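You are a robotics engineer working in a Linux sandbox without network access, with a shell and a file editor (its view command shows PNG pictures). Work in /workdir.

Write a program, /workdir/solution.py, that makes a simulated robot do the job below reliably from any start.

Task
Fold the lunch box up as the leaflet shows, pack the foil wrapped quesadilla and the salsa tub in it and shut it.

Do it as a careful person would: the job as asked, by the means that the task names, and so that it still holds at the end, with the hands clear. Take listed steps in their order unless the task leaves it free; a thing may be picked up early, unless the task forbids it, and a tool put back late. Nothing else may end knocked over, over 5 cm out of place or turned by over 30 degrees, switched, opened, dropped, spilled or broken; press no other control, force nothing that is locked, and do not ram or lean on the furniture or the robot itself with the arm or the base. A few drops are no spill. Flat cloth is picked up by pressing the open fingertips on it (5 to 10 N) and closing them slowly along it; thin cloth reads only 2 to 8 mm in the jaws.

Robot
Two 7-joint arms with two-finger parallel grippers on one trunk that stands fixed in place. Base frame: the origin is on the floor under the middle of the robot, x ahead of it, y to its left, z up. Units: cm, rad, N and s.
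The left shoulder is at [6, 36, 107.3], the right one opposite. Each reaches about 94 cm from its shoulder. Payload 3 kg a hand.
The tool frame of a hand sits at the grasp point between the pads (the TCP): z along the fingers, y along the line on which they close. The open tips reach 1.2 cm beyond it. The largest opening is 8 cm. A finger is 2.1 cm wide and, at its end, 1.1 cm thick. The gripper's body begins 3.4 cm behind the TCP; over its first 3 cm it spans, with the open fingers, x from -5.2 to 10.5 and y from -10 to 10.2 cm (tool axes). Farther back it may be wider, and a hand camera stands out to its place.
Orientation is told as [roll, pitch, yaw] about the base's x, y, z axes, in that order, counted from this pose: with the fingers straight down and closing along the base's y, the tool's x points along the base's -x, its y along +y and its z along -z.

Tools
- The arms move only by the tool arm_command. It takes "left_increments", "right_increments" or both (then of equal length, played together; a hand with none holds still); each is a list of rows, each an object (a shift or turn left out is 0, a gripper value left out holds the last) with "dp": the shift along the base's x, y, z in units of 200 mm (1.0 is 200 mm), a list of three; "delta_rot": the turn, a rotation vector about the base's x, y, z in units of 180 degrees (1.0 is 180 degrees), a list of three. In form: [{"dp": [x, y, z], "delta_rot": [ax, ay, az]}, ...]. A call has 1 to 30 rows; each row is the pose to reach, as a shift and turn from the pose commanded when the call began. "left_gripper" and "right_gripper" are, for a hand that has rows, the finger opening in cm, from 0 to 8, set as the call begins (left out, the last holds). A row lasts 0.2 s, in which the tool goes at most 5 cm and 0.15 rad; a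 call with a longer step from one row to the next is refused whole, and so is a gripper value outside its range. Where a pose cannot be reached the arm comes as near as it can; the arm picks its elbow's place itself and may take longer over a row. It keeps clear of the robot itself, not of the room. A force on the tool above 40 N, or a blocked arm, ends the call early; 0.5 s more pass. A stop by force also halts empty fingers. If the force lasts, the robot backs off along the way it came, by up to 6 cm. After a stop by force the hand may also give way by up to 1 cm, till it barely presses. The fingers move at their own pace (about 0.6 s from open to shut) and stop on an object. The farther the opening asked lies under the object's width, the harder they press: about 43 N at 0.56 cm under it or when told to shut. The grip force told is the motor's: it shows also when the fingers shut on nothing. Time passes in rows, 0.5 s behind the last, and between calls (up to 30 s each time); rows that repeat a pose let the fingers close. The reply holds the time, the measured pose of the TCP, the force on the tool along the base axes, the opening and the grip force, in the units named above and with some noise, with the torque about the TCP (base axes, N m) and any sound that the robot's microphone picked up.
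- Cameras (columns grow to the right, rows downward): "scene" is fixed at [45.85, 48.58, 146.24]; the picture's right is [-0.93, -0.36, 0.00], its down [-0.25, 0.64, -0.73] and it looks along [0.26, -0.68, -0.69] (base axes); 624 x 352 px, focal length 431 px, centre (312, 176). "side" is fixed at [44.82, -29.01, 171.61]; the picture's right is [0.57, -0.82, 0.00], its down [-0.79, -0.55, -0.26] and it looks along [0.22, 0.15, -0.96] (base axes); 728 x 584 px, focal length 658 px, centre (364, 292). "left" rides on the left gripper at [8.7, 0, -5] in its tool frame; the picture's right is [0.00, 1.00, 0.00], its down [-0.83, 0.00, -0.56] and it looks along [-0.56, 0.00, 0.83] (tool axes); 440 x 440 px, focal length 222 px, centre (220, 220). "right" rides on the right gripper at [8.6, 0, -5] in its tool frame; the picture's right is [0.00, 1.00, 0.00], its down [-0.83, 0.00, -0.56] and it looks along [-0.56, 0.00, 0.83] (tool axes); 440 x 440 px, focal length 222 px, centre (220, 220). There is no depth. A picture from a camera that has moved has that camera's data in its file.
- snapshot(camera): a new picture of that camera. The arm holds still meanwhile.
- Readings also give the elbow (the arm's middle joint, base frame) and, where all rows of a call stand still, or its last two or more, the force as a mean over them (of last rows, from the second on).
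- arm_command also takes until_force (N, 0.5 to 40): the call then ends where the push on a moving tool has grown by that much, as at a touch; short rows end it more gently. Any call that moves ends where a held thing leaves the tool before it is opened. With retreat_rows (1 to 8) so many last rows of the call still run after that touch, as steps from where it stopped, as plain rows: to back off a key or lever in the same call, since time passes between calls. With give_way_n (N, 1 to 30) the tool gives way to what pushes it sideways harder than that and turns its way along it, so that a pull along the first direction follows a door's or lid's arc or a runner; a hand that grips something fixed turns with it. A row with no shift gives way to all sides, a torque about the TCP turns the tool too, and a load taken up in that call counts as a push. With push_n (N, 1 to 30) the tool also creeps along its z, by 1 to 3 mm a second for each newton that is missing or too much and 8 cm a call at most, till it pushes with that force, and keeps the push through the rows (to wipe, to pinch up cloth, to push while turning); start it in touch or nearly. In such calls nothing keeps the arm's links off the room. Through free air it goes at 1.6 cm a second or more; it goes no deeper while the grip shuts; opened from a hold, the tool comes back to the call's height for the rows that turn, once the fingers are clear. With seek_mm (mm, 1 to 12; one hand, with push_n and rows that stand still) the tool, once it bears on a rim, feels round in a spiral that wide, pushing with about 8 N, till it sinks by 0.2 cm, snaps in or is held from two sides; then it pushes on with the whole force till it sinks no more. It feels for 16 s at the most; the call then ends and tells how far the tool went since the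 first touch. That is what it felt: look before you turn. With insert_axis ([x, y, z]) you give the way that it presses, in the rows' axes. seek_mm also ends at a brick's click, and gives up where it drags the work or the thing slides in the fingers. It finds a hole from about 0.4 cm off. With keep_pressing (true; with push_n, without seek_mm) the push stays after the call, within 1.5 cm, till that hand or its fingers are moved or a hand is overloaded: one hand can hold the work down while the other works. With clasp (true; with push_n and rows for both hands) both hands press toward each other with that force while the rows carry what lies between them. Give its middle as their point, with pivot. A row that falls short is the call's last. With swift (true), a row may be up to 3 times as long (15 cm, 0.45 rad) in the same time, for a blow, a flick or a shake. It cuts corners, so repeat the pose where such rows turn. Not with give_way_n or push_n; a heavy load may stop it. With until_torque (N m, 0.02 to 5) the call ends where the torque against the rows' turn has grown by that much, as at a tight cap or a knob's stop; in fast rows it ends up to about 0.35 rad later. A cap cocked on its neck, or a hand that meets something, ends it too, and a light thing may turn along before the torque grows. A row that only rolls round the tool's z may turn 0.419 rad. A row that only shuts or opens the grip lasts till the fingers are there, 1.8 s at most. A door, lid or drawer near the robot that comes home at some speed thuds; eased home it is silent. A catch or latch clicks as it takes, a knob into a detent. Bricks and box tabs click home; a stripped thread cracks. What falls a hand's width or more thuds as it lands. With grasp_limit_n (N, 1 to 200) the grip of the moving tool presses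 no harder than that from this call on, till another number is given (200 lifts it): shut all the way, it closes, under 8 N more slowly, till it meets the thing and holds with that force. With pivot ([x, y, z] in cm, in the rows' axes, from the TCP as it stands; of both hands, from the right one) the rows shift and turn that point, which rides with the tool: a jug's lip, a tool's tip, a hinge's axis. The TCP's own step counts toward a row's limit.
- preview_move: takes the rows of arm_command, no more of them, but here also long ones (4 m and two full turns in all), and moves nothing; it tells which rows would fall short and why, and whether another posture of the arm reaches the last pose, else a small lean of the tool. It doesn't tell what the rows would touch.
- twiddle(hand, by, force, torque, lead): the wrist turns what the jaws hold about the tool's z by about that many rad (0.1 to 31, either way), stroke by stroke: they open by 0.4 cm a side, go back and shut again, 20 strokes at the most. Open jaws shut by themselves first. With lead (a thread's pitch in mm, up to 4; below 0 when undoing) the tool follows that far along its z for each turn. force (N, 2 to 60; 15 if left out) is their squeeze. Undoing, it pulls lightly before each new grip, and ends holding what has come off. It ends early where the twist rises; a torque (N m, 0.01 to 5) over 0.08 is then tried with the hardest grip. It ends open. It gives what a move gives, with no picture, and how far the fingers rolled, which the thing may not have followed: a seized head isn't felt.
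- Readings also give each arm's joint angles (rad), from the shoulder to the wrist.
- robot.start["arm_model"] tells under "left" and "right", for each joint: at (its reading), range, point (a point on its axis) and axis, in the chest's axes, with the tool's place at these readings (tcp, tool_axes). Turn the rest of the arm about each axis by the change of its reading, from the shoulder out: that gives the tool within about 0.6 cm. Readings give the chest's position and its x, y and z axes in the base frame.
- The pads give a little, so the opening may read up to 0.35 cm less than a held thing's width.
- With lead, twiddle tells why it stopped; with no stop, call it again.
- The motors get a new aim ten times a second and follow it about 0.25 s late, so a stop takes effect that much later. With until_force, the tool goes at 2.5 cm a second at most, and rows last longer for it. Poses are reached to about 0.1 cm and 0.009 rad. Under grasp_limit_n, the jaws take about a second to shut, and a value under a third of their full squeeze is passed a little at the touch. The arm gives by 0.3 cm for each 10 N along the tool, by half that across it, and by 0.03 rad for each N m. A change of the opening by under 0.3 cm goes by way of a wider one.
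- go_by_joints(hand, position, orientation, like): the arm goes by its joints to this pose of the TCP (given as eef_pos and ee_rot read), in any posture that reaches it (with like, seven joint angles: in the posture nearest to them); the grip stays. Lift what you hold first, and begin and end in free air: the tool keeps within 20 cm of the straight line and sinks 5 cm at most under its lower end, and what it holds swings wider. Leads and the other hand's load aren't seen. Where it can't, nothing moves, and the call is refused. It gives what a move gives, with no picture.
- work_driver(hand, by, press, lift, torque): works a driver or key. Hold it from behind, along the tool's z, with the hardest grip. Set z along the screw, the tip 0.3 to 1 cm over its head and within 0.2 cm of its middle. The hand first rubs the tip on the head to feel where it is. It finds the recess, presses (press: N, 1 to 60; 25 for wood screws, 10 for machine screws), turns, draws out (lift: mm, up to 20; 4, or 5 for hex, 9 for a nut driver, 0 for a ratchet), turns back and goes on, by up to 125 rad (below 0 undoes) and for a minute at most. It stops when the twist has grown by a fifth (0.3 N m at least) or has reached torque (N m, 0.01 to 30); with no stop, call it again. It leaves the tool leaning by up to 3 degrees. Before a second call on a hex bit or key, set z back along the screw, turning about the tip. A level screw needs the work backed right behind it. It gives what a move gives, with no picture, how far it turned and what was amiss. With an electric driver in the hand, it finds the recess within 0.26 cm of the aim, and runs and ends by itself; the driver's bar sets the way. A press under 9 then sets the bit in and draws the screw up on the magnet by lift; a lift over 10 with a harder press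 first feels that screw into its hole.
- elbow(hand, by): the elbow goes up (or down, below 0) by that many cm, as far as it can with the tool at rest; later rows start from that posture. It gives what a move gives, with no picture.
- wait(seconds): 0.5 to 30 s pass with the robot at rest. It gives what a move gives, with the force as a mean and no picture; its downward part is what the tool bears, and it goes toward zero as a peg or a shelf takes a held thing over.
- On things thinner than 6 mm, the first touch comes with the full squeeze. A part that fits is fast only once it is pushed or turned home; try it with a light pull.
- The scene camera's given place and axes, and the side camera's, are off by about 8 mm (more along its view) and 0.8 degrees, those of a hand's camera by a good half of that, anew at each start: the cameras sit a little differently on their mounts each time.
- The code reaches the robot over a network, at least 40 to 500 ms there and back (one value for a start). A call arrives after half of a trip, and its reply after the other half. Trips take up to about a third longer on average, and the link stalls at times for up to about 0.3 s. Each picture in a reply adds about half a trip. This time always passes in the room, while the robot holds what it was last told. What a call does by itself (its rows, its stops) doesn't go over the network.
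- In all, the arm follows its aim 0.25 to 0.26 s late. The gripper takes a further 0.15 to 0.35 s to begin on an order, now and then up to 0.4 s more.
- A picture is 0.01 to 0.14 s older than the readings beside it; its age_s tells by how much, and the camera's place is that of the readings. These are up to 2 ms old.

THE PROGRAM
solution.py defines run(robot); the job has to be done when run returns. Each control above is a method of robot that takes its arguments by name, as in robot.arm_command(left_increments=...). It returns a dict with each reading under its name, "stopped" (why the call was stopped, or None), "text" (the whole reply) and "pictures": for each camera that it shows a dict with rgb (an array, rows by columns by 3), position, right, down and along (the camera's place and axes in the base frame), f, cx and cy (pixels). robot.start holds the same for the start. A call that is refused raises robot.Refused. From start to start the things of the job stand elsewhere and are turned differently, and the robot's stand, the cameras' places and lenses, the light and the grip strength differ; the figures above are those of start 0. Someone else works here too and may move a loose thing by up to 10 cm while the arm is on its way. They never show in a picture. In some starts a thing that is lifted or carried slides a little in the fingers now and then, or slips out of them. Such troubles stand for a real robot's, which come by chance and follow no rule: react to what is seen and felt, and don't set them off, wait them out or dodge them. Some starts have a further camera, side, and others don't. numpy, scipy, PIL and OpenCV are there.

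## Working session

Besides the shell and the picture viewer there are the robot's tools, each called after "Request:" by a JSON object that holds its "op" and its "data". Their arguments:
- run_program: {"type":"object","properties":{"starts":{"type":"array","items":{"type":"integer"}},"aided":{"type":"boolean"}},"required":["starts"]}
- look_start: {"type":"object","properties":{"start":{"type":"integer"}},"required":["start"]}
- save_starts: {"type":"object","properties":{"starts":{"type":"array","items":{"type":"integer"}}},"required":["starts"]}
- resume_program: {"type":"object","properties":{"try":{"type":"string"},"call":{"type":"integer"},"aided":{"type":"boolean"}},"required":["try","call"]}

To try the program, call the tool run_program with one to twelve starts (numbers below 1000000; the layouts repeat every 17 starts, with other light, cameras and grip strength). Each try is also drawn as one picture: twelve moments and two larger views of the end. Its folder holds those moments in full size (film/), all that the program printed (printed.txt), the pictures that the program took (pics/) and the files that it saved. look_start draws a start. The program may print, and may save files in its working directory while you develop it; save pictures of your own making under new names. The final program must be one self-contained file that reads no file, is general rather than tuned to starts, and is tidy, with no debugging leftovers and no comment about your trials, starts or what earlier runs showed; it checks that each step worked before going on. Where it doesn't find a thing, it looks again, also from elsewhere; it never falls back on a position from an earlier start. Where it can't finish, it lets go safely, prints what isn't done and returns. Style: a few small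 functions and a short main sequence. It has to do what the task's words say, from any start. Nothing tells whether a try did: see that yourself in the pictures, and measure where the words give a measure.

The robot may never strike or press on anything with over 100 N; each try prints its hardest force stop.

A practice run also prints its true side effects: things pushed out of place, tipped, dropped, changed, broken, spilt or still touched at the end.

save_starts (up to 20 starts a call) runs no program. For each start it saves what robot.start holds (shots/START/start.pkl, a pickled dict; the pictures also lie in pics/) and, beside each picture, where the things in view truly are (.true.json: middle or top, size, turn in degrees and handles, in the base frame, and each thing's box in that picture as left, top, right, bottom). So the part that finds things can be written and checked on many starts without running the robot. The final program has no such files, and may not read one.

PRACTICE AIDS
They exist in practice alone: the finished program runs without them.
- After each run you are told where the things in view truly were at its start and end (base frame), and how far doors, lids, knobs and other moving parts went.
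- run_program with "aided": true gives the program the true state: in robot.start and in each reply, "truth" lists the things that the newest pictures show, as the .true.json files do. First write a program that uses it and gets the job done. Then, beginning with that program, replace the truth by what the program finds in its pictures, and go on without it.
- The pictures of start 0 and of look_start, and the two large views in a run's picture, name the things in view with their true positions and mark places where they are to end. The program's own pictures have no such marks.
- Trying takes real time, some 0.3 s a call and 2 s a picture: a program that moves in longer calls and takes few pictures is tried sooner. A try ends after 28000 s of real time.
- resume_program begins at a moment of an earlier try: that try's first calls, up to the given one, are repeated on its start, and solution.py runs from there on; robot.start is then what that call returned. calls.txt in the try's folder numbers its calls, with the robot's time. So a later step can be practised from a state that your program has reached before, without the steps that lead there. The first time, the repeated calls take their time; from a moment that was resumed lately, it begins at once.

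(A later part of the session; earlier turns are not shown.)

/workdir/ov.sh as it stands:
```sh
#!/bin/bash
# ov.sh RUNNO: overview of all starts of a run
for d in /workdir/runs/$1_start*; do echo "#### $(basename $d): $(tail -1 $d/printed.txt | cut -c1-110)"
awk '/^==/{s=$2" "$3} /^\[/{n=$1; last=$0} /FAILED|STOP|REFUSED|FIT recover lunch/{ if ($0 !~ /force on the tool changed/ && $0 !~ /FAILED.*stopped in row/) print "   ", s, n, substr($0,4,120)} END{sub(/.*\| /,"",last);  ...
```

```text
truly, parts that move: lunch box left inner wall turns from 90 (shut) to 0 (open) degrees: 0 at the start, 0 to 108.3 on the way, 86.9 at the end; lunch box left wall top turns from 90 (shut) to 0 (open) degrees: 0 at the start, -0.2 to 99 on the way, 92.3 at the end; lunch box left outer wall turns from 90 (shut) to 0 (open) degrees: -0 at the start, -0.1 to 90.5 on the way, 89.4 at the end; lunch box left back ear turns from 90 (shut) to 0 (open) degrees: 0 at the start, -2.9 to 160.1 on the way, 89.4 at the end; lunch box left front ear turns from 90 (shut) to 0 (open) degrees: -0 at the start, -0.2 to 163.3 on the way, 89.4 at the end; lunch box left lid wing turns from 90 (shut) to 0 (open) degrees: 0 at the start, 0 to 172 on the way, 103.3 at the end; lunch box front wall turns from 90 (shut) to 0 (open) degrees: 0 at the start, 0 to 100.4 on the way, 86.5 at the end; lunch box back wall turns from 90 (shut) to 0 (open) degrees: -0 at the start, -0.1 to 137.6 on the way, 89.3 at the end
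The lunch box is folded, packed and shut.

start 40: the program ran to its end; ended at 895 s after 443 calls; force stops 0; side effects: none; picture: runs/094_start40/film.png
truly, at the start (base frame, cm): lunch box middle [42.9, -1.3, 74.1], turned -84.0 degrees; foil wrapped quesadilla middle [42.5, -31.4, 74.8], turned 116.0 degrees; lunch box inside top [43.3, -1.3, 74.3], turned -84.0 degrees; salsa tub middle [51.9, -25.3, 75.0], turned -7.0 degrees; lunch box back wall middle [50.6, -0.5, 74.1], turned to -0.0 degrees (shut 90.0, open 0.0); lunch box left back ear middle [49.3, 9.7, 74.1], turned to 0.0 degrees (shut 90.0, open 0.0); lunch box lid middle [58.2, 0.4, 74.1], turned to -0.0 degrees (shut 90.0, open 0.0); lunch box left outer wall middle [41.7, 9.5, 74.1], turned to -0.0 degrees (shut 90.0, open 0.0); lunch box left lid wing middle [57.3, 9.4, 74.1], turned to 0.0 degrees (shut 90.0, open 0.0); lunch box left wall top middle [41.3, 12.4, 74.1], turned to 0.0 degrees (shut 90.0, open 0.0); lunch box right back ear middle [51.6, -10.7, 74.1], turned to 0.0 degrees (shut 90.0, open 0.0); lunch box right inner wall middle [44.7, -17.8, 74.1], turned to 0.0 degrees (shut 90.0, open 0.0); lunch box front wall middle [35.2, -2.2, 74.1], turned to 0.0 degrees (shut 90.0, open 0.0); lunch box right outer wall middle [44.1, -12.2, 74.1], turned to -0.0 degrees (shut 90.0, open 0.0); lunch box left inner wall middle [41.0, 15.2, 74.1], turned to 0.0 degrees (shut 90.0, open 0.0); lunch box right lid wing middle [59.3, -8.6, 74.1], turned to 0.0 degrees (shut 90.0, open 0.0)
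truly, at the end (base frame, cm): lunch box middle [49.4, -5.3, 74.1], turned -88.0 degrees; foil wrapped quesadilla middle [49.4, -7.5, 75.1], turned -177.0 degrees; lunch box inside top [49.8, -5.3, 74.3], turned -88.0 degrees; salsa tub middle [48.4, -2.7, 75.3], turned -5.0 degrees; lunch box right wall top middle [49.6, -13.3, 79.3], turned to 90.1 degrees (shut 90.0, open 0.0); lunch box right outer wall middle [49.6, -13.6, 76.7], turned to 89.4 degrees (shut 90.0, open 0.0); lunch box right lid wing middle [49.6, -12.0, 77.2], turned to 103.2 degrees (shut 90.0, open 0.0); lunch box right inner wall middle [49.6, -12.9, 76.7], turned to 89.1 degrees (shut 90.0, open 0.0); lunch box right back ear middle [52.5, -13.2, 76.5], turned to 89.5 degrees (shut 90.0, open 0.0); lunch box right front ear middle [46.5, -13.4, 76.7], turned to 89.4 degrees (shut 90.0, open 0.0); lunch box left wall top middle [49.1, 2.8, 79.2], turned to 92.4 degrees (shut 90.0, open 0.0); lunch box lid middle [49.4, -5.3, 79.0], turned to 91.3 degrees (shut 90.0, open 0.0); lunch box left outer wall middle [49.1, 3.1, 76.7], turned to 89.4 degrees (shut 90.0, open 0.0); lunch box left front ear middle [46.0, 2.7, 76.7], turned to 89.4 degrees (shut 90.0, open 0.0); lunch box left lid wing middle [49.2, 1.5, 77.2], turned to 103.3 degrees (shut 90.0, open 0.0); lunch box left inner wall middle [49.2, 2.4, 76.7], turned to 86.8 degrees (shut 90.0, open 0.0)
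truly, parts that move: lunch box back wall turns from 90 (shut) to 0 (open) degrees: -0 at the start, -0 to 137.7 on the way, 91.3 at the end; lunch box left back ear turns from 90 (shut) to 0 (open) degrees: 0 at the start, -3.1 to 160.1 on the way, 89.5 at the end; lunch box lid turns from 90 (shut) to 0 (open) degrees: -0 at the start, -0.3 to 91.3 on the way, 91.3 at the end; lunch box left outer wall turns from 90 (shut) to 0 (open) degrees: -0 at the start, -0.1 to 90.5 on the way, 89.4 at the end; lunch box left lid wing turns from 90 (shut) to 0 (open) degrees: 0 at the start, 0 to 172 on the way, 103.3 at the end; lunch box left wall top turns from 90 (shut) to 0 (open) degrees: 0 at the start, -0.2 to 99 on the way, 92.4 at the end; lunch box right back ear turns from 90 (shut) to 0 (open) degrees: 0 at the start, -1.1 to 150.9 on the way, 89.5 at the end; lunch box right inner wall turns from 90 (shut) to 0 (open) degrees: 0 at the start, 0 to 111.7 on the way, 89.1 at the end
The lunch box is folded, packed and shut.

start 41: the program ran to its end; ended at 1506 s after 753 calls; force stops 0; side effects: none; picture: runs/094_start41/film.png
truly, at the start (base frame, cm): lunch box middle [38.1, -20.1, 74.1], turned -79.0 degrees; foil wrapped quesadilla middle [51.6, -40.3, 74.8], turned -141.0 degrees; lunch box inside top [38.5, -20.0, 74.3], turned -79.0 degrees; salsa tub middle [36.2, -51.5, 75.0], turned -162.0 degrees; lunch box leaflet middle [75.2, -2.0, 87.3], turned -74.0 degrees; lunch box right inner wall middle [41.4, -36.4, 74.1], turned to 0.0 degrees (shut 90.0, open 0.0); lunch box right wall top middle [40.8, -33.6, 74.1], turned to 0.0 degrees (shut 90.0, open 0.0); lunch box right outer wall middle [40.3, -30.8, 74.1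], turned to -0.0 degrees (shut 90.0, open 0.0); lunch box right front ear middle [32.6, -31.7, 74.1], turned to -0.0 degrees (shut 90.0, open 0.0); lunch box left lid wing middle [51.6, -8.2, 74.1], turned to 0.0 degrees (shut 90.0, open 0.0); lunch box right back ear middle [47.7, -28.7, 74.1], turned to 0.0 degrees (shut 90.0, open 0.0); lunch box tuck flap middle [60.4, -15.7, 74.1], turned to -0.0 degrees (shut 90.0, open 0.0); lunch box lid middle [53.3, -17.1, 74.1], turned to -0.0 degrees (shut 90.0, open 0.0); lunch box left back ear middle [43.7, -8.5, 74.1], turned to 0.0 degrees (shut 90.0, open 0.0); lunch box front wall middle [30.5, -21.6, 74.1], turned to 0.0 degrees (shut 90.0, open 0.0); lunch box right lid wing middle [55.1, -25.9, 74.1], turned to 0.0 degrees (shut 90.0, open 0.0)
truly, at the end (base frame, cm): lunch box middle [52.4, -11.5, 74.2], turned -85.0 degrees; foil wrapped quesadilla middle [50.9, -42.9, 74.8], turned -180.0 degrees; lunch box inside top [52.8, -11.4, 74.3], turned -85.0 degrees; salsa tub middle [36.2, -51.5, 75.0], turned -162.0 degrees; lunch box tuck flap middle [65.5, -10.2, 89.7], turned to 0.6 degrees (shut 90.0, open 0.0); lunch box left lid wing middle [61.4, -1.5, 83.4], turned to 1.3 degrees (shut 90.0, open 0.0); lunch box right lid wing middle [63.1, -19.5, 83.3], turned to 0.2 degrees (shut 90.0, open 0.0); lunch box lid middle [62.2, -10.5, 83.2], turned to 0.1 degrees (shut 90.0, open 0.0); lunch box right inner wall middle [53.6, -23.6, 77.9], turned to 74.2 degrees (shut 90.0, open 0.0); lunch box right back ear middle [57.5, -19.4, 77.3], turned to 81.3 degrees (shut 90.0, open 0.0); lunch box right front ear middle [48.3, -20.0, 77.4], turned to 87.0 degrees (shut 90.0, open 0.0); lunch box left back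 ear middle [57.8, -0.6, 76.3], turned to -1.2 degrees (shut 90.0, open 0.0); lunch box back wall middle [58.8, -10.9, 76.4], turned to 63.0 degrees (shut 90.0, open 0.0); lunch box right wall top middle [53.7, -24.9, 75.6], turned to 39.9 degrees (shut 90.0, open 0.0); lunch box right outer wall middle [53.4, -22.2, 74.8], turned to 13.7 degrees (shut 90.0, open 0.0); lunch box front wall middle [45.7, -12.1, 76.2], turned to 52.7 degrees (shut 90.0, open 0.0)
truly, parts that move: lunch box right inner wall turns from 90 (shut) to 0 (open) degrees: 0 at the start, 0 to 124.6 on the way, 74.2 at the end; lunch box right wall top turns from 90 (shut) to 0 (open) degrees: 0 at the start, 0 to 71.2 on the way, 39.9 at the end; lunch box right outer wall turns from 90 (shut) to 0 (open) degrees: -0 at the start, -0.1 to 90.5 on the way, 13.7 at the end; lunch box right front ear turns from 90 (shut) to 0 (open) degrees: -0 at the start, -0 to 166.3 on the way, 87 at the end; lunch box left lid wing turns from 90 (shut) to 0 (open) degrees: 0 at the start, -1.5 to 2.7 on the way, 1.3 at the end; lunch box right back ear turns from 90 (shut) to 0 (open) degrees: 0 at the start, -1.1 to 154.7 on the way, 81.3 at the end; lunch box tuck flap turns from 90 (shut) to 0 (open) degrees: -0 at the start, -0 to 1.3 on the way, 0.6 at the end; lunch box lid turns from 90 (shut) to 0 (open) degrees: -0 at the start, -1.4 to 12.7 on the way, 0.1 at the end
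Stopped: the tabs did not click home. Not done: lock right side, crease left flap, lock left side, place box, pack, pack, fold wings, shut lid

start 42: the program ran to its end; ended at 914 s after 448 calls; force stops 0; side effects: none; picture: runs/094_start42/film.png
truly, at the start (base frame, cm): lunch box middle [50.5, -14.7, 74.1], turned -134.0 degrees; foil wrapped quesadilla middle [42.0, -39.7, 74.8], turned 109.0 degrees; lunch box inside top [50.8, -15.0, 74.3], turned -134.0 degrees; salsa tub middle [47.0, -58.0, 75.0], turned -121.0 degrees; lunch box front wall middle [44.9, -9.4, 74.1], turned to 0.0 degrees (shut 90.0, open 0.0); lunch box left front ear middle [52.0, -2.0, 74.1], turned to -0.0 degrees (shut 90.0, open 0.0); lunch box left outer wall middle [58.0, -6.8, 74.1], turned to -0.0 degrees (shut 90.0, open 0.0); lunch box left wall top middle [60.0, -4.7, 74.1], turned to 0.0 degrees (shut 90.0, open 0.0); lunch box left inner wall middle [62.0, -2.7, 74.1], turned to 0.0 degrees (shut 90.0, open 0.0); lunch box right front ear middle [37.9, -16.9, 74.1], turned to -0.0 degrees (shut 90.0, open 0.0); lunch box left back ear middle [63.1, -12.6, 74.1], turned to 0.0 degrees (shut 90.0, open 0.0); lunch box back wall middle [56.2, -20.1, 74.1], turned to -0.0 degrees (shut 90.0, open 0.0); lunch box right outer wall middle [43.0, -22.6, 74.1], turned to -0.0 degrees (shut 90.0, open 0.0); lunch box right lid wing middle [55.5, -32.0, 74.1], turned to 0.0 degrees (shut 90.0, open 0.0); lunch box right wall top middle [41.0, -24.7, 74.1], turned to 0.0 degrees (shut 90.0, open 0.0); lunch box right back ear middle [49.0, -27.4, 74.1], turned to 0.0 degrees (shut 90.0, open 0.0)
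truly, at the end (base frame, cm): lunch box middle [49.0, -5.1, 74.1], turned -88.0 degrees; foil wrapped quesadilla middle [49.0, -7.6, 75.1], turned -178.0 degrees; lunch box inside top [49.4, -5.1, 74.3], turned -88.0 degrees; salsa tub middle [47.7, -2.7, 75.3], turned -78.0 degrees; lunch box right wall top middle [49.2, -13.1, 79.3], turned to 90.1 degrees (shut 90.0, open 0.0); lunch box right outer wall middle [49.2, -13.4, 76.7], turned to 89.4 degrees (shut 90.0, open 0.0); lunch box right lid wing middle [49.2, -11.9, 77.2], turned to 103.2 degrees (shut 90.0, open 0.0); lunch box right inner wall middle [49.2, -12.7, 76.7], turned to 89.1 degrees (shut 90.0, open 0.0); lunch box right back ear middle [52.1, -13.0, 76.5], turned to 89.5 degrees (shut 90.0, open 0.0); lunch box left wall top middle [48.7, 2.9, 79.2], turned to 92.6 degrees (shut 90.0, open 0.0); lunch box right front ear middle [46.1, -13.2, 76.7], turned to 89.4 degrees (shut 90.0, open 0.0); lunch box lid middle [49.0, -5.1, 79.0], turned to 91.1 degrees (shut 90.0, open 0.0); green lid middle [46.8, 16.2, 75.2], turned 90.0 degrees; lunch box left outer wall middle [48.7, 3.3, 76.7], turned to 89.4 degrees (shut 90.0, open 0.0); lunch box left front ear middle [45.6, 2.8, 76.7], turned to 89.4 degrees (shut 90.0, open 0.0); lunch box left lid wing middle [48.8, 1.7, 77.2], turned to 103.3 degrees (shut 90.0, open 0.0)
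truly, parts that move: lunch box front wall turns from 90 (shut) to 0 (open) degrees: 0 at the start, -0.1 to 101.4 on the way, 86.1 at the end; lunch box left front ear turns from 90 (shut) to 0 (open) degrees: -0 at the start, -0.4 to 168.2 on the way, 89.4 at the end; lunch box left outer wall turns from 90 (shut) to 0 (open) degrees: -0 at the start, -0.2 to 90.5 on the way, 89.4 at the end; lunch box left wall top turns from 90 (shut) to 0 (open) degrees: 0 at the start, -0.2 to 98.5 on the way, 92.6 at the end; lunch box left inner wall turns from 90 (shut) to 0 (open) degrees: 0 at the start, 0 to 109.4 on the way, 86.6 at the end; lunch box right front ear turns from 90 (shut) to 0 (open) degrees: -0 at the start, -0 to 166.5 on the way, 89.4 at the end; lunch box left back ear turns from 90 (shut) to 0 (open) degrees: 0 at the start, -3.1 to 160.2 on the way, 89.5 at the end; lunch box back wall turns from 90 (shut) to 0 (open) degrees: -0 at the start, -0 to 137.7 on the way, 91.5 at the end
The lunch box is folded, packed and shut.

start 43: the program ran to its end; ended at 857 s after 432 calls; force stops 0; side effects: none; picture: runs/094_start43/film.png
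truly, at the start (base frame, cm): lunch box middle [46.2, -4.6, 74.1], turned 165.0 degrees; foil wrapped quesadilla middle [49.2, -40.2, 74.8], turned -174.0 degrees; lunch box inside top [46.1, -5.0, 74.3], turned 165.0 degrees; salsa tub middle [39.8, -37.4, 75.0], turned 174.0 degrees; lunch box tuck flap middle [40.2, -26.5, 74.1], turned to -0.0 degrees (shut 90.0, open 0.0); lunch box right front ear middle [38.4, 5.5, 74.1], turned to -0.0 degrees (shut 90.0, open 0.0); lunch box front wall middle [48.3, 2.9, 74.1], turned to 0.0 degrees (shut 90.0, open 0.0); lunch box right outer wall middle [35.7, -1.7, 74.1], turned to -0.0 degrees (shut 90.0, open 0.0); lunch box right wall top middle [32.9, -0.9, 74.1], turned to -0.0 degrees (shut 90.0, open 0.0); lunch box right inner wall middle [30.2, -0.2, 74.1], turned to -0.0 degrees (shut 90.0, open 0.0); lunch box lid middle [42.1, -19.5, 74.1], turned to -0.0 degrees (shut 90.0, open 0.0); lunch box left lid wing middle [50.8, -22.0, 74.1], turned to 0.0 degrees (shut 90.0, open 0.0); lunch box right back ear middle [34.3, -9.2, 74.1], turned to 0.0 degrees (shut 90.0, open 0.0); lunch box right lid wing middle [33.4, -17.2, 74.1], turned to 0.0 degrees (shut 90.0, open 0.0); lunch box back wall middle [44.1, -12.1, 74.1], turned to -0.0 degrees (shut 90.0, open 0.0); lunch box left front ear middle [58.2, 0.0, 74.1], turned to -0.0 degrees (shut 90.0, open 0.0)
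truly, at the end (base frame, cm): lunch box middle [48.4, -4.9, 74.1], turned -90.0 degrees; foil wrapped quesadilla middle [49.1, -6.9, 75.1], turned -179.0 degrees; lunch box inside top [48.8, -4.9, 74.3], turned -90.0 degrees; salsa tub middle [35.3, -48.7, 75.0], turned 172.0 degrees; lunch box right front ear middle [45.3, -12.9, 76.7], turned to 89.4 degrees (shut 90.0, open 0.0); lunch box right wall top middle [48.4, -12.9, 79.2], turned to 90.6 degrees (shut 90.0, open 0.0); lunch box right outer wall middle [48.4, -13.2, 76.7], turned to 89.4 degrees (shut 90.0, open 0.0); lunch box right inner wall middle [48.4, -12.5, 76.7], turned to 88.6 degrees (shut 90.0, open 0.0); lunch box right lid wing middle [54.4, -13.9, 84.4], turned to 0.6 degrees (shut 90.0, open 0.0); lunch box right back ear middle [51.5, -12.9, 76.7], turned to 89.4 degrees (shut 90.0, open 0.0); lunch box front wall middle [43.0, -4.9, 76.7], turned to 86.8 degrees (shut 90.0, open 0.0); lunch box tuck flap middle [55.0, -4.9, 91.6], turned to 0.9 degrees (shut 90.0, open 0.0); lunch box lid middle [54.4, -4.9, 84.3], turned to 0.1 degrees (shut 90.0, open 0.0); lunch box back wall middle [53.8, -4.9, 76.7], turned to 85.4 degrees (shut 90.0, open 0.0); lunch box left lid wing middle [54.4, 4.1, 84.4], turned to -0.0 degrees (shut 90.0, open 0.0)
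truly, parts that move: lunch box tuck flap turns from 90 (shut) to 0 (open) degrees: -0 at the start, -0 to 1.2 on the way, 0.9 at the end; lunch box right front ear turns from 90 (shut) to 0 (open) degrees: -0 at the start, -0 to 169.3 on the way, 89.4 at the end; lunch box front wall turns from 90 (shut) to 0 (open) degrees: 0 at the start, 0 to 99.8 on the way, 86.8 at the end; lunch box right outer wall turns from 90 (shut) to 0 (open) degrees: -0 at the start, -0.1 to 90.5 on the way, 89.4 at the end; lunch box right wall top turns from 90 (shut) to 0 (open) degrees: -0 at the start, -0 to 92.4 on the way, 90.6 at the end; lunch box right inner wall turns from 90 (shut) to 0 (open) degrees: -0 at the start, -0 to 111.5 on the way, 88.6 at the end; lunch box lid turns from 90 (shut) to 0 (open) degrees: -0 at the start, -0.3 to 12.9 on the way, 0.1 at the end; lunch box left lid wing turns from 90 (shut) to 0 (open) degrees: 0 at the start, 0 to 2.5 on the way, -0 at the end
Stopped: stopped in row 2 (right hand): the arm was blocked; the commanded pose is now the measured one. Not done: pack, fold wings, shut lid

start 44: the program ran to its end; ended at 768 s after 459 calls; force stops 0; side effects: none; picture: runs/094_start44/film.png
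truly, at the start (base frame, cm): lunch box middle [53.8, -22.2, 74.1], turned -13.0 degrees; foil wrapped quesadilla middle [48.8, -44.0, 74.8], turned -19.0 degrees; lunch box inside top [53.9, -21.9, 74.3], turned -13.0 degrees; salsa tub middle [38.9, -34.1, 75.0], turned 96.0 degrees; lunch box left lid wing middle [48.6, -5.0, 74.1], turned to 0.0 degrees (shut 90.0, open 0.0); lunch box tuck flap middle [59.0, -0.1, 74.1], turned to -0.0 degrees (shut 90.0, open 0.0); lunch box lid middle [57.4, -7.2, 74.1], turned to -0.0 degrees (shut 90.0, open 0.0); lunch box left back ear middle [45.6, -12.4, 74.1], turned to 0.0 degrees (shut 90.0, open 0.0); lunch box back wall middle [55.6, -14.6, 74.1], turned to -0.0 degrees (shut 90.0, open 0.0); lunch box right lid wing middle [66.2, -9.2, 74.1], turned to 0.0 degrees (shut 90.0, open 0.0); lunch box left outer wall middle [43.2, -19.7, 74.1], turned to -0.0 degrees (shut 90.0, open 0.0); lunch box left wall top middle [40.4, -19.1, 74.1], turned to 0.0 degrees (shut 90.0, open 0.0); lunch box left inner wall middle [37.6, -18.4, 74.1], turned to 0.0 degrees (shut 90.0, open 0.0); lunch box right back ear middle [65.6, -17.1, 74.1], turned to 0.0 degrees (shut 90.0, open 0.0); green lid middle [51.8, 26.2, 75.2], turned 90.0 degrees; lunch box left front ear middle [42.1, -27.3, 74.1], turned to -0.0 degrees (shut 90.0, open 0.0)
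truly, at the end (base frame, cm): lunch box middle [48.1, -5.1, 74.1], turned -90.0 degrees; foil wrapped quesadilla middle [48.8, -42.1, 74.8], turned -19.0 degrees; lunch box inside top [48.5, -5.1, 74.3], turned -90.0 degrees; salsa tub middle [57.4, -40.6, 75.0], turned 97.0 degrees; lunch box tuck flap middle [54.5, -5.2, 91.6], turned to 0.9 degrees (shut 90.0, open 0.0); lunch box left lid wing middle [54.0, 3.9, 84.4], turned to 1.2 degrees (shut 90.0, open 0.0); lunch box lid middle [54.0, -5.2, 84.3], turned to 0.3 degrees (shut 90.0, open 0.0); lunch box left wall top middle [48.1, 2.9, 79.2], turned to 92.3 degrees (shut 90.0, open 0.0); lunch box right lid wing middle [54.0, -14.2, 84.4], turned to 0.9 degrees (shut 90.0, open 0.0); lunch box left outer wall middle [48.1, 3.2, 76.7], turned to 89.4 degrees (shut 90.0, open 0.0); lunch box left back ear middle [51.3, 2.9, 76.7], turned to 89.4 degrees (shut 90.0, open 0.0); lunch box left inner wall middle [48.1, 2.5, 76.7], turned to 86.9 degrees (shut 90.0, open 0.0); lunch box left front ear middle [45.0, 2.9, 76.7], turned to 89.4 degrees (shut 90.0, open 0.0); lunch box right wall top middle [48.0, -13.2, 79.3], turned to 89.4 degrees (shut 90.0, open 0.0); green lid middle [51.8, 26.2, 75.2], turned 90.0 degrees; lunch box back wall middle [53.5, -5.2, 76.7], turned to 85.9 degrees (shut 90.0, open 0.0)
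truly, parts that move: lunch box left lid wing turns from 90 (shut) to 0 (open) degrees: 0 at the start, 0 to 2.2 on the way, 1.2 at the end; lunch box tuck flap turns from 90 (shut) to 0 (open) degrees: -0 at the start, -0 to 1.2 on the way, 0.9 at the end; lunch box lid turns from 90 (shut) to 0 (open) degrees: -0 at the start, -0.3 to 13.6 on the way, 0.3 at the end; lunch box left back ear turns from 90 (shut) to 0 (open) degrees: 0 at the start, -3 to 159.3 on the way, 89.4 at the end; lunch box back wall turns from 90 (shut) to 0 (open) degrees: -0 at the start, -0 to 137.5 on the way, 85.9 at the end; lunch box right lid wing turns from 90 (shut) to 0 (open) degrees: 0 at the start, 0 to 1.4 on the way, 0.9 at the end; lunch box left outer wall turns from 90 (shut) to 0 (open) degrees: -0 at the start, -0.3 to 90.5 on the way, 89.4 at the end; lunch box left wall top turns from 90 (shut) to 0 (open) degrees: 0 at the start, -0.2 to 98.4 on the way, 92.3 at the end
Stopped: the quesadilla is not in sight. Not done: pack, pack, fold wings, shut lid

start 45: the program ran to its end; ended at 769 s after 437 calls; force stops 0; side effects: none; picture: runs/094_start45/film.png
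truly, at the start (base frame, cm): lunch box middle [54.4, -9.3, 74.1], turned -123.0 degrees; foil wrapped quesadilla middle [51.4, -39.3, 74.8], turned -102.0 degrees; lunch box inside top [54.8, -9.5, 74.3], turned -123.0 degrees; salsa tub middle [49.0, -55.0, 75.0], turned -123.0 degrees; lunch box left outer wall middle [60.4, -0.2, 74.1], turned to -0.0 degrees (shut 90.0, open 0.0); lunch box left wall top middle [62.0, 2.2, 74.1], turned to 0.0 degrees (shut 90.0, open 0.0); lunch box left inner wall middle [63.6, 4.6, 74.1], turned to 0.0 degrees (shut 90.0, open 0.0); lunch box left back ear middle [66.5, -4.9, 74.1], turned to 0.0 degrees (shut 90.0, open 0.0); lunch box left front ear middle [53.7, 3.5, 74.1], turned to -0.0 degrees (shut 90.0, open 0.0); lunch box back wall middle [60.9, -13.6, 74.1], turned to -0.0 degrees (shut 90.0, open 0.0); lunch box front wall middle [47.9, -5.0, 74.1], turned to 0.0 degrees (shut 90.0, open 0.0); lunch box left lid wing middle [72.4, -10.3, 74.1], turned to 0.0 degrees (shut 90.0, open 0.0); red lid middle [65.6, 16.2, 75.2], turned 90.0 degrees; green lid middle [56.8, 16.2, 75.2], turned 90.0 degrees; lunch box lid middle [67.3, -17.8, 74.1], turned to -0.0 degrees (shut 90.0, open 0.0); white lid middle [48.0, 16.2, 75.2], turned 90.0 degrees
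truly, at the end (base frame, cm): lunch box middle [49.9, -5.4, 74.1], turned -87.0 degrees; foil wrapped quesadilla middle [50.2, -8.3, 75.1], turned -174.0 degrees; lunch box inside top [50.3, -5.4, 74.3], turned -87.0 degrees; salsa tub middle [49.2, -2.7, 75.3], turned -70.0 degrees; lunch box right wall top middle [50.3, -13.4, 79.2], turned to 91.3 degrees (shut 90.0, open 0.0); lunch box right outer wall middle [50.3, -13.7, 76.7], turned to 89.4 degrees (shut 90.0, open 0.0); lunch box right lid wing middle [50.3, -12.1, 77.2], turned to 103.2 degrees (shut 90.0, open 0.0); lunch box left wall top middle [49.4, 2.6, 79.2], turned to 92.1 degrees (shut 90.0, open 0.0); lunch box right inner wall middle [50.3, -13.0, 76.7], turned to 87.9 degrees (shut 90.0, open 0.0); lunch box right back ear middle [53.3, -13.2, 76.5], turned to 89.4 degrees (shut 90.0, open 0.0); lunch box right front ear middle [47.2, -13.5, 76.7], turned to 89.4 degrees (shut 90.0, open 0.0); white lid middle [48.0, 16.2, 75.2], turned 90.0 degrees; lunch box lid middle [50.0, -5.4, 79.0], turned to 92.2 degrees (shut 90.0, open 0.0); lunch box left outer wall middle [49.4, 3.0, 76.7], turned to 89.4 degrees (shut 90.0, open 0.0); lunch box left front ear middle [46.3, 2.5, 76.7], turned to 89.4 degrees (shut 90.0, open 0.0); lunch box left lid wing middle [49.6, 1.4, 77.2], turned to 103.3 degrees (shut 90.0, open 0.0)
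truly, parts that move: lunch box left outer wall turns from 90 (shut) to 0 (open) degrees: -0 at the start, -0 to 90.5 on the way, 89.4 at the end; lunch box left wall top turns from 90 (shut) to 0 (open) degrees: 0 at the start, -0.2 to 98.3 on the way, 92.1 at the end; lunch box left inner wall turns from 90 (shut) to 0 (open) degrees: 0 at the start, 0 to 108.3 on the way, 87.1 at the end; lunch box left back ear turns from 90 (shut) to 0 (open) degrees: 0 at the start, -3.1 to 162 on the way, 89.4 at the end; lunch box left front ear turns from 90 (shut) to 0 (open) degrees: -0 at the start, -0.2 to 163.6 on the way, 89.4 at the end; lunch box back wall turns from 90 (shut) to 0 (open) degrees: -0 at the start, -0 to 137.7 on the way, 90.4 at the end; lunch box front wall turns from 90 (shut) to 0 (open) degrees: 0 at the start, 0 to 100.9 on the way, 86.7 at the end; lunch box left lid wing turns from 90 (shut) to 0 (open) degrees: 0 at the start, -0.4 to 172 on the way, 103.3 at the end
The lunch box is folded, packed and shut.

start 46: the program ran to its end; ended at 811 s after 497 calls; force stops 1, the hardest at 40 N; side effects: none; picture: runs/094_start46/film.png
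truly, at the start (base frame, cm): lunch box middle [48.9, -0.8, 74.1], turned -123.0 degrees; foil wrapped quesadilla middle [49.1, -41.9, 74.8], turned 27.0 degrees; lunch box inside top [49.2, -1.0, 74.3], turned -123.0 degrees; salsa tub middle [51.5, -23.0, 75.0], turned -61.0 degrees; lunch box left inner wall middle [58.0, 13.1, 74.1], turned to 0.0 degrees (shut 90.0, open 0.0); lunch box left wall top middle [56.4, 10.8, 74.1], turned to 0.0 degrees (shut 90.0, open 0.0); lunch box left outer wall middle [54.8, 8.4, 74.1], turned to -0.0 degrees (shut 90.0, open 0.0); lunch box left back ear middle [60.9, 3.6, 74.1], turned to 0.0 degrees (shut 90.0, open 0.0); lunch box left front ear middle [48.1, 12.0, 74.1], turned to -0.0 degrees (shut 90.0, open 0.0); red lid middle [55.6, 26.2, 75.2], turned 90.0 degrees; green lid middle [46.8, 26.2, 75.2], turned 90.0 degrees; lunch box left lid wing middle [66.8, -1.7, 74.1], turned to 0.0 degrees (shut 90.0, open 0.0); lunch box back wall middle [55.4, -5.0, 74.1], turned to -0.0 degrees (shut 90.0, open 0.0); lunch box leaflet middle [81.3, -2.9, 87.3], turned -76.0 degrees; sour cream cup middle [55.6, 34.8, 75.7], turned 90.0 degrees; lunch box front wall middle [42.4, 3.5, 74.1], turned to 0.0 degrees (shut 90.0, open 0.0)
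truly, at the end (base frame, cm): lunch box middle [49.3, -5.2, 74.1], turned -88.0 degrees; foil wrapped quesadilla middle [49.5, -7.2, 75.1], turned 1.0 degrees; lunch box inside top [49.7, -5.2, 74.3], turned -88.0 degrees; salsa tub middle [48.5, -2.6, 75.3], turned -58.0 degrees; lunch box right wall top middle [49.6, -13.2, 79.2], turned to 90.6 degrees (shut 90.0, open 0.0); lunch box right outer wall middle [49.6, -13.5, 76.7], turned to 89.4 degrees (shut 90.0, open 0.0); lunch box right lid wing middle [49.6, -12.0, 77.2], turned to 103.1 degrees (shut 90.0, open 0.0); lunch box right inner wall middle [49.6, -12.8, 76.7], turned to 88.6 degrees (shut 90.0, open 0.0); lunch box left wall top middle [49.1, 2.8, 79.2], turned to 92.5 degrees (shut 90.0, open 0.0); lunch box right back ear middle [52.5, -13.1, 76.5], turned to 89.5 degrees (shut 90.0, open 0.0); lunch box right front ear middle [46.4, -13.3, 76.7], turned to 89.4 degrees (shut 90.0, open 0.0); lunch box lid middle [49.4, -5.2, 79.0], turned to 91.1 degrees (shut 90.0, open 0.0); lunch box left outer wall middle [49.1, 3.2, 76.7], turned to 89.4 degrees (shut 90.0, open 0.0); lunch box left front ear middle [45.9, 2.7, 76.7], turned to 89.4 degrees (shut 90.0, open 0.0); lunch box left lid wing middle [49.1, 1.6, 77.2], turned to 103.1 degrees (shut 90.0, open 0.0); lunch box left inner wall middle [49.1, 2.4, 76.7], turned to 86.7 degrees (shut 90.0, open 0.0)
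truly, parts that move: lunch box left inner wall turns from 90 (shut) to 0 (open) degrees: 0 at the start, 0 to 108.1 on the way, 86.7 at the end; lunch box left wall top turns from 90 (shut) to 0 (open) degrees: 0 at the start, -0.3 to 98.7 on the way, 92.5 at the end; lunch box left outer wall turns from 90 (shut) to 0 (open) degrees: -0 at the start, -0.1 to 90.5 on the way, 89.4 at the end; lunch box left back ear turns from 90 (shut) to 0 (open) degrees: 0 at the start, -2.9 to 160.2 on the way, 89.5 at the end; lunch box left front ear turns from 90 (shut) to 0 (open) degrees: -0 at the start, -0.4 to 169.5 on the way, 89.4 at the end; lunch box left lid wing turns from 90 (shut) to 0 (open) degrees: 0 at the start, 0 to 172 on the way, 103.1 at the end; lunch box back wall turns from 90 (shut) to 0 (open) degrees: -0 at the start, -0.1 to 137.5 on the way, 91.5 at the end; lunch box front wall turns from 90 (shut) to 0 (open) degrees: 0 at the start, 0 to 98.8 on the way, 85.4 at the end
The lunch box is folded, packed and shut.

start 47: the program ran to its end; ended at 695 s after 435 calls; force stops 0; side effects: none; picture: runs/094_start47/film.png
truly, at the start (base frame, cm): lunch box middle [65.9, -20.0, 74.1], turned 32.0 degrees; foil wrapped quesadilla middle [51.9, -44.6, 74.8], turned -39.0 degrees; lunch box inside top [65.7, -19.6, 74.3], turned 32.0 degrees; salsa tub middle [60.6, -43.4, 75.0], turned -2.0 degrees; lunch box left lid wing middle [50.0, -11.5, 74.1], turned to 0.0 degrees (shut 90.0, open 0.0); lunch box tuck flap middle [53.9, -0.7, 74.1], turned to -0.0 degrees (shut 90.0, open 0.0); lunch box lid middle [57.8, -6.9, 74.1], turned to -0.0 degrees (shut 90.0, open 0.0); lunch box left inner wall middle [51.8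, -28.8, 74.1], turned to 0.0 degrees (shut 90.0, open 0.0); lunch box left front ear middle [61.3, -31.9, 74.1], turned to -0.0 degrees (shut 90.0, open 0.0); lunch box left wall top middle [54.2, -27.3, 74.1], turned to 0.0 degrees (shut 90.0, open 0.0); lunch box left back ear middle [53.2, -18.9, 74.1], turned to 0.0 degrees (shut 90.0, open 0.0); lunch box back wall middle [61.8, -13.3, 74.1], turned to -0.0 degrees (shut 90.0, open 0.0); lunch box left outer wall middle [56.7, -25.7, 74.1], turned to -0.0 degrees (shut 90.0, open 0.0); lunch box right lid wing middle [65.4, -2.0, 74.1], turned to 0.0 degrees (shut 90.0, open 0.0); white lid middle [48.0, 16.2, 75.2], turned 90.0 degrees; lunch box right back ear middle [70.6, -8.0, 74.1], turned to 0.0 degrees (shut 90.0, open 0.0)
truly, at the end (base frame, cm): lunch box middle [49.7, -5.2, 74.1], turned -87.0 degrees; foil wrapped quesadilla middle [49.7, -7.0, 75.1], turned 2.0 degrees; lunch box inside top [50.1, -5.2, 74.3], turned -87.0 degrees; salsa tub middle [48.6, -2.4, 75.3], turned 1.0 degrees; lunch box right wall top middle [50.1, -13.3, 79.2], turned to 90.9 degrees (shut 90.0, open 0.0); lunch box right outer wall middle [50.1, -13.6, 76.7], turned to 89.4 degrees (shut 90.0, open 0.0); lunch box right lid wing middle [50.3, -12.0, 77.2], turned to 103.2 degrees (shut 90.0, open 0.0); lunch box right inner wall middle [50.1, -12.9, 76.7], turned to 88.3 degrees (shut 90.0, open 0.0); lunch box right back ear middle [53.2, -13.1, 76.6], turned to 89.4 degrees (shut 90.0, open 0.0); lunch box right front ear middle [47.0, -13.4, 76.7], turned to 89.4 degrees (shut 90.0, open 0.0); lunch box left wall top middle [49.3, 2.8, 79.2], turned to 92.4 degrees (shut 90.0, open 0.0); lunch box lid middle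 [50.0, -5.2, 79.0], turned to 93.8 degrees (shut 90.0, open 0.0); white lid middle [48.0, 16.2, 75.2], turned 90.0 degrees; lunch box left outer wall middle [49.3, 3.1, 76.7], turned to 89.4 degrees (shut 90.0, open 0.0); lunch box left front ear middle [46.2, 2.6, 76.7], turned to 89.4 degrees (shut 90.0, open 0.0); lunch box left lid wing middle [49.6, 1.5, 77.2], turned to 103.2 degrees (shut 90.0, open 0.0)
truly, parts that move: lunch box left lid wing turns from 90 (shut) to 0 (open) degrees: 0 at the start, -0.4 to 172 on the way, 103.2 at the end; lunch box tuck flap turns from 90 (shut) to 0 (open) degrees: -0 at the start, -0 to 114.4 on the way, 85.3 at the end; lunch box lid turns from 90 (shut) to 0 (open) degrees: -0 at the start, -0.5 to 93.8 on the way, 93.8 at the end; lunch box left inner wall turns from 90 (shut) to 0 (open) degrees: 0 at the start, 0 to 109.4 on the way, 86.8 at the end; lunch box left front ear turns from 90 (shut) to 0 (open) degrees: -0 at the start, -0.3 to 167.8 on the way, 89.4 at the end; lunch box left wall top turns from 90 (shut) to 0 (open) degrees: 0 at the start, -0.3 to 98.4 on the way, 92.4 at the end; lunch box left back ear turns from 90 (shut) to 0 (open) degrees: 0 at the start, -2.6 to 163.4 on the way, 89.4 at the end; lunch box back wall turns from 90 (shut) to 0 (open) degrees: -0 at the start, -0.1 to 137.4 on the way, 88.8 at the end
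The lunch box is folded, packed and shut.

start 48: the program ran to its end; ended at 839 s after 473 calls; force stops 0; side effects: none; picture: runs/094_start48/film.png
truly, at the start (base frame, cm): lunch box middle [46.8, -7.0, 74.1], turned -74.0 degrees; foil wrapped quesadilla middle [40.9, -37.6, 74.8], turned -6.0 degrees; lunch box inside top [47.2, -6.9, 74.3], turned -74.0 degrees; salsa tub middle [51.3, -33.1, 75.0], turned -116.0 degrees; lunch box tuck flap middle [68.6, -0.7, 74.1], turned to -0.0 degrees (shut 90.0, open 0.0); lunch box left lid wing middle [59.3, 6.0, 74.1], turned to 0.0 degrees (shut 90.0, open 0.0); lunch box lid middle [61.7, -2.7, 74.1], turned to -0.0 degrees (shut 90.0, open 0.0); lunch box left back ear middle [51.3, 5.0, 74.1], turned to 0.0 degrees (shut 90.0, open 0.0); lunch box back wall middle [54.3, -4.8, 74.1], turned to -0.0 degrees (shut 90.0, open 0.0); lunch box right lid wing middle [64.3, -11.3, 74.1], turned to 0.0 degrees (shut 90.0, open 0.0); red lid middle [50.6, 21.2, 75.2], turned 90.0 degrees; lunch box right back ear middle [57.0, -14.7, 74.1], turned to 0.0 degrees (shut 90.0, open 0.0); lunch box left outer wall middle [43.8, 3.5, 74.1], turned to -0.0 degrees (shut 90.0, open 0.0); lunch box left wall top middle [43.0, 6.3, 74.1], turned to 0.0 degrees (shut 90.0, open 0.0); lunch box leaflet middle [76.5, -24.8, 87.3], turned -110.0 degrees; lunch box left inner wall middle [42.2, 9.0, 74.1], turned to 0.0 degrees (shut 90.0, open 0.0)
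truly, at the end (base frame, cm): lunch box middle [48.3, -4.8, 74.1], turned -89.0 degrees; foil wrapped quesadilla middle [49.0, -7.0, 75.1], turned 0.0 degrees; lunch box inside top [48.7, -4.8, 74.3], turned -89.0 degrees; salsa tub middle [31.6, -43.1, 75.0], turned -117.0 degrees; lunch box tuck flap middle [54.9, -4.7, 91.6], turned to 0.9 degrees (shut 90.0, open 0.0); lunch box left lid wing middle [54.2, 4.3, 84.4], turned to 1.3 degrees (shut 90.0, open 0.0); lunch box lid middle [54.4, -4.7, 84.3], turned to 0.2 degrees (shut 90.0, open 0.0); lunch box left wall top middle [48.2, 3.2, 79.2], turned to 92.4 degrees (shut 90.0, open 0.0); lunch box left back ear middle [51.4, 3.3, 76.7], turned to 89.4 degrees (shut 90.0, open 0.0); lunch box left outer wall middle [48.2, 3.6, 76.7], turned to 89.4 degrees (shut 90.0, open 0.0); lunch box left inner wall middle [48.2, 2.9, 76.7], turned to 86.8 degrees (shut 90.0, open 0.0); lunch box right lid wing middle [54.5, -13.7, 84.4], turned to 0.8 degrees (shut 90.0, open 0.0); lunch box left front ear middle [45.1, 3.2, 76.7], turned to 89.4 degrees (shut 90.0, open 0.0); red lid middle [50.6, 21.2, 75.2], turned 90.0 degrees; green lid middle [41.8, 21.2, 75.2], turned 90.0 degrees; lunch box back wall middle [53.8, -4.7, 76.7], turned to 85.4 degrees (shut 90.0, open 0.0)
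truly, parts that move: lunch box tuck flap turns from 90 (shut) to 0 (open) degrees: -0 at the start, -0 to 1.2 on the way, 0.9 at the end; lunch box left lid wing turns from 90 (shut) to 0 (open) degrees: 0 at the start, 0 to 2.5 on the way, 1.3 at the end; lunch box lid turns from 90 (shut) to 0 (open) degrees: -0 at the start, -0.2 to 13.2 on the way, 0.2 at the end; lunch box left back ear turns from 90 (shut) to 0 (open) degrees: 0 at the start, -3 to 160.3 on the way, 89.4 at the end; lunch box back wall turns from 90 (shut) to 0 (open) degrees: -0 at the start, -0 to 137.7 on the way, 85.4 at the end; lunch box right lid wing turns from 90 (shut) to 0 (open) degrees: 0 at the start, 0 to 1.4 on the way, 0.8 at the end; lunch box right back ear turns from 90 (shut) to 0 (open) degrees: 0 at the start, -1.1 to 150.5 on the way, 89.4 at the end; lunch box left outer wall turns from 90 (shut) to 0 (open) degrees: -0 at the start, -0.1 to 90.5 on the way, 89.4 at the end
Stopped: the robot refused: it found no way there; nothing moved. Not done: pack, fold wings, shut lid
```

```bash
cd /workdir; ./ov.sh 094 14
```

```text
#### 094_start34: The lunch box is folded, packed and shut.
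    15 shut_lid [444] STOP stopped in row 11 (right hand): the held thing left the tool; the commanded pose is now the measured one | 
    END [459] BW=89 FW=86 LBE=89 LFE=89 LIW=87 LLW=103 LOW=89 LWT=92 LID=94 RBE=89 RFE=89 RIW=89 RLW=103 ROW=89 RWT=90 TF=86 @49.0,-5.2,-88 Q(2.1,-0.2,1.1) T(-2.6,-0.9,1.3)
#### 094_start36: Stopped: stopped in row 2 (right hand): the arm was blocked (forearm on something outside); the commanded pose
    3 raise_front [106] FAILED check:2 the walls did not take their creases
    3 raise_front [130] FIT recover lunch box True [ 0.07 -0.35 -0.02] 0 front 49/55 back 0/22 lid -0/-0 left side 10/0 right side 9/1
    3 raise_front [148] FAILED check:2 the front wall is not in the fingers
    3 raise_front [156] STOP stopped in row 4 (right hand): the arm was blocked (forearm on something outside); the commanded pose is now the me
    3 raise_front [162] STOP stopped in row 2 (right hand): the arm was blocked (forearm on something outside); the commanded pose is now the me
    3 raise_front [168] STOP stopped in row 2 (right hand): the arm was blocked (forearm on something outside); the commanded pose is now the me
    END [168] BW=17 FW=54 @44.9,-9.8,-106
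#### 094_start37: The lunch box is folded, packed and shut.
    15 shut_lid [426] STOP stopped in row 11 (right hand): the held thing left the tool; the commanded pose is now the measured one | 
    END [441] BW=89 FW=86 LBE=89 LFE=89 LIW=87 LLW=103 LOW=89 LWT=92 LID=93 RBE=89 RFE=89 RIW=88 RLW=103 ROW=89 RWT=91 TF=86 @49.5,-5.1,-86 Q(2.1,0.1,1.1) T(-2.8,-0.6,1.3)
#### 094_start40: The lunch box is folded, packed and shut.
    10 lock_left_side [321] STOP stopped in row 1 (left hand): the held thing left the tool; the commanded pose is now the measured one | 
    15 shut_lid [428] STOP stopped in row 11 (right hand): the held thing left the tool; the commanded pose is now the measured one | 
    END [443] BW=91 FW=87 LBE=90 LFE=89 LIW=87 LLW=103 LOW=89 LWT=92 LID=91 RBE=90 RFE=89 RIW=89 RLW=103 ROW=89 RWT=90 TF=88 @49.4,-5.3,-88 Q(2.2,-0.1,1.1) T(-2.6,-0.9,1.3)
#### 094_start41: Stopped: the tabs did not click home. Not done: lock right side, crease left flap, lock left side, place box, 
    3 raise_front [93] FAILED check:2 the walls did not take their creases
    3 raise_front [117] FIT recover lunch box True [-0.02 -0.4   0.  ] 0 front 47/54 back 0/22 lid -0/-0 left side 2/0 right side 1/1
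    8 lock_right_side [339] STOP stopped in row 2 (right hand): the held thing left the tool; the commanded pose is now the measured one | 
    8 lock_right_side [355] STOP stopped in row 3 (right hand): the held thing left the tool; the commanded pose is now the measured one | 
    8 lock_right_side [361] STOP stopped in row 8 (right hand): the held thing left the tool; the commanded pose is now the measured one | 
    8 lock_right_side [362] FAILED lock_right_side:29 the tabs did not click home
    8 lock_right_side [387] FIT recover lunch box True [ 0.03 -0.    0.  ] 0 front 57/55 back 73/72 lid 1/0 left side 0/1 right side 56/49
    8 lock_right_side [479] FAILED lock_right_side:29 the tabs did not click home
    8 lock_right_side [504] FIT recover lunch box True [-0.04 -0.07  0.  ] 0 front 52/50 back 65/64 lid 0/-0 left side -0/0 right side 59/14
    8 lock_right_side [610] FAILED lock_right_side:29 the tabs did not click home
    8 lock_right_side [635] FIT recover lunch box True [-0.   -0.09  0.  ] 0 front 51/49 back 66/65 lid 0/-0 left side -1/-0 right side 46/14
    8 lock_right_side [745] FAILED lock_right_side:29 the tabs did not click home
    END [753] BW=63 FW=53 LFE=70 RBE=81 RFE=87 RIW=74 ROW=14 RWT=40 @52.4,-11.5,-85
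#### 094_start42: The lunch box is folded, packed and shut.
    15 shut_lid [433] STOP stopped in row 11 (right hand): the held thing left the tool; the commanded pose is now the measured one | 
    END [448] BW=92 FW=86 LBE=90 LFE=89 LIW=87 LLW=103 LOW=89 LWT=93 LID=91 RBE=90 RFE=89 RIW=89 RLW=103 ROW=89 RWT=90 TF=88 @49.0,-5.1,-88 Q(2.5,-0.1,1.1) T(-2.4,-1.2,1.3)
#### 094_start43: Stopped: stopped in row 2 (right hand): the arm was blocked; the commanded pose is now the measured one. Not d
    13 pack [407] FAILED pick:14 the salsa tub is not in sight
    13 pack [414] STOP stopped in row 3 (right hand): the arm was blocked (forearm on something outside); the commanded pose is now the me
    13 pack [420] STOP stopped in row 2 (right hand): the arm was blocked (forearm on something outside); the commanded pose is now the me
    13 pack [426] STOP stopped in row 2 (right hand): the arm was blocked; the commanded pose is now the measured one | 4 N stopped in row
    13 pack [432] STOP stopped in row 2 (right hand): the arm was blocked; the commanded pose is now the measured one | 0 N stopped in row
    END [432] BW=85 FW=87 LBE=89 LFE=89 LIW=87 LOW=89 LWT=93 RBE=89 RFE=89 RIW=89 ROW=89 RWT=91 @48.4,-4.9,-90 Q(2.0,0.7,1.1) T[35.3, -48.7, 75.0]172
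#### 094_start44: Stopped: the quesadilla is not in sight. Not done: pack, pack, fold wings, shut lid
    8 lock_right_side [256] STOP stopped in row 3 (right hand): the held thing left the tool; the commanded pose is now the measured one | 
    12 pack [353] FAILED pick:14 the quesadilla is not in sight
    12 pack [377] FIT recover lunch box True [ 0.06 -0.04  0.  ] 0 front 89/87 back 87/86 lid 0/0 left side 89/89 right side 90/89
    12 pack [382] FAILED pick:14 the quesadilla is not in sight
    12 pack [405] FIT recover lunch box True [ 0.07 -0.05  0.  ] 0 front 89/87 back 87/86 lid 0/0 left side 89/89 right side 90/89
    12 pack [423] FAILED pick:14 the quesadilla is not in sight
    12 pack [446] FIT recover lunch box True [ 0.07 -0.03  0.  ] 0 front 89/87 back 87/86 lid 1/0 left side 90/89 right side 90/89
    12 pack [451] FAILED pick:14 the quesadilla is not in sight
    END [459] BW=86 FW=87 LBE=89 LFE=89 LIW=87 LOW=89 LWT=92 RBE=89 RFE=89 RIW=90 ROW=89 RWT=89 @48.1,-5.1,-90 Q[48.8, -42.1, 74.8]-19 T[57.4, -40.6, 75.0]97
#### 094_start45: The lunch box is folded, packed and shut.
    15 shut_lid [422] STOP stopped in row 11 (right hand): the held thing left the tool; the commanded pose is now the measured one | 
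    END [437] BW=90 FW=87 LBE=89 LFE=89 LIW=87 LLW=103 LOW=89 LWT=92 LID=92 RBE=89 RFE=89 RIW=88 RLW=103 ROW=89 RWT=91 TF=87 @49.9,-5.4,-87 Q(2.9,0.1,1.1) T(-2.7,-0.6,1.3)
#### 094_start46: The lunch box is folded, packed and shut.
    3 raise_front [99] STOP stopped in row 3 (right hand): the force on the tool passed its limit at 40 N (the readings are from after the stop
    3 raise_front [124] FIT recover lunch box True [-0.03 -0.09 -0.03] 0 front 36/39 back 1/0 lid 0/0 left side -0/0 right side 1/1
    15 shut_lid [482] STOP stopped in row 7 (right hand): the held thing left the tool; the commanded pose is now the measured one | 
    END [497] BW=92 FW=85 LBE=90 LFE=89 LIW=87 LLW=103 LOW=89 LWT=92 LID=91 RBE=90 RFE=89 RIW=89 RLW=103 ROW=89 RWT=91 TF=88 @49.3,-5.2,-88 Q(2.0,0.1,1.1) T(-2.6,-0.7,1.3)
#### 094_start47: The lunch box is folded, packed and shut.
    15 shut_lid [420] STOP stopped in row 10 (right hand): the held thing left the tool; the commanded pose is now the measured one | 
    END [435] BW=89 FW=87 LBE=89 LFE=89 LIW=87 LLW=103 LOW=89 LWT=92 LID=94 RBE=89 RFE=89 RIW=88 RLW=103 ROW=89 RWT=91 TF=85 @49.7,-5.2,-87 Q(1.8,-0.1,1.1) T(-2.9,-1.0,1.3)
#### 094_start48: Stopped: the robot refused: it found no way there; nothing moved. Not done: pack, fold wings, shut lid
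    8 lock_right_side [273] STOP stopped in row 3 (right hand): the held thing left the tool; the commanded pose is now the measured one | 
    13 pack [387] FAILED pick:13 the robot refused: it found no way there; nothing moved
    13 pack [387] REFUSED pick:13 the robot refused: it found no way there; nothing moved
    13 pack [411] FIT recover lunch box True [0.07 0.18 0.01] 0 front 88/87 back 87/85 lid 0/0 left side 89/89 right side 89/89
    13 pack [413] FAILED pick:13 the robot refused: it found no way there; nothing moved
    13 pack [413] REFUSED pick:13 the robot refused: it found no way there; nothing moved
    13 pack [435] FIT recover lunch box True [0.07 0.17 0.01] 0 front 89/87 back 87/85 lid 0/0 left side 89/89 right side 89/89
    13 pack [437] FAILED pick:13 the robot refused: it found no way there; nothing moved
    13 pack [437] REFUSED pick:13 the robot refused: it found no way there; nothing moved
    13 pack [459] FIT recover lunch box True [0.07 0.17 0.01] 0 front 89/87 back 87/85 lid 0/0 left side 89/89 right side 89/89
    13 pack [461] FAILED pick:13 the robot refused: it found no way there; nothing moved
    13 pack [461] REFUSED pick:13 the robot refused: it found no way there; nothing moved
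    END [469] BW=85 FW=87 LBE=89 LFE=89 LIW=87 LOW=89 LWT=92 RBE=89 RFE=89 RIW=89 ROW=89 RWT=90 @48.3,-4.8,-89 Q(2.2,0.7,1.1) T[31.6, -43.1, 75.0]-117
```

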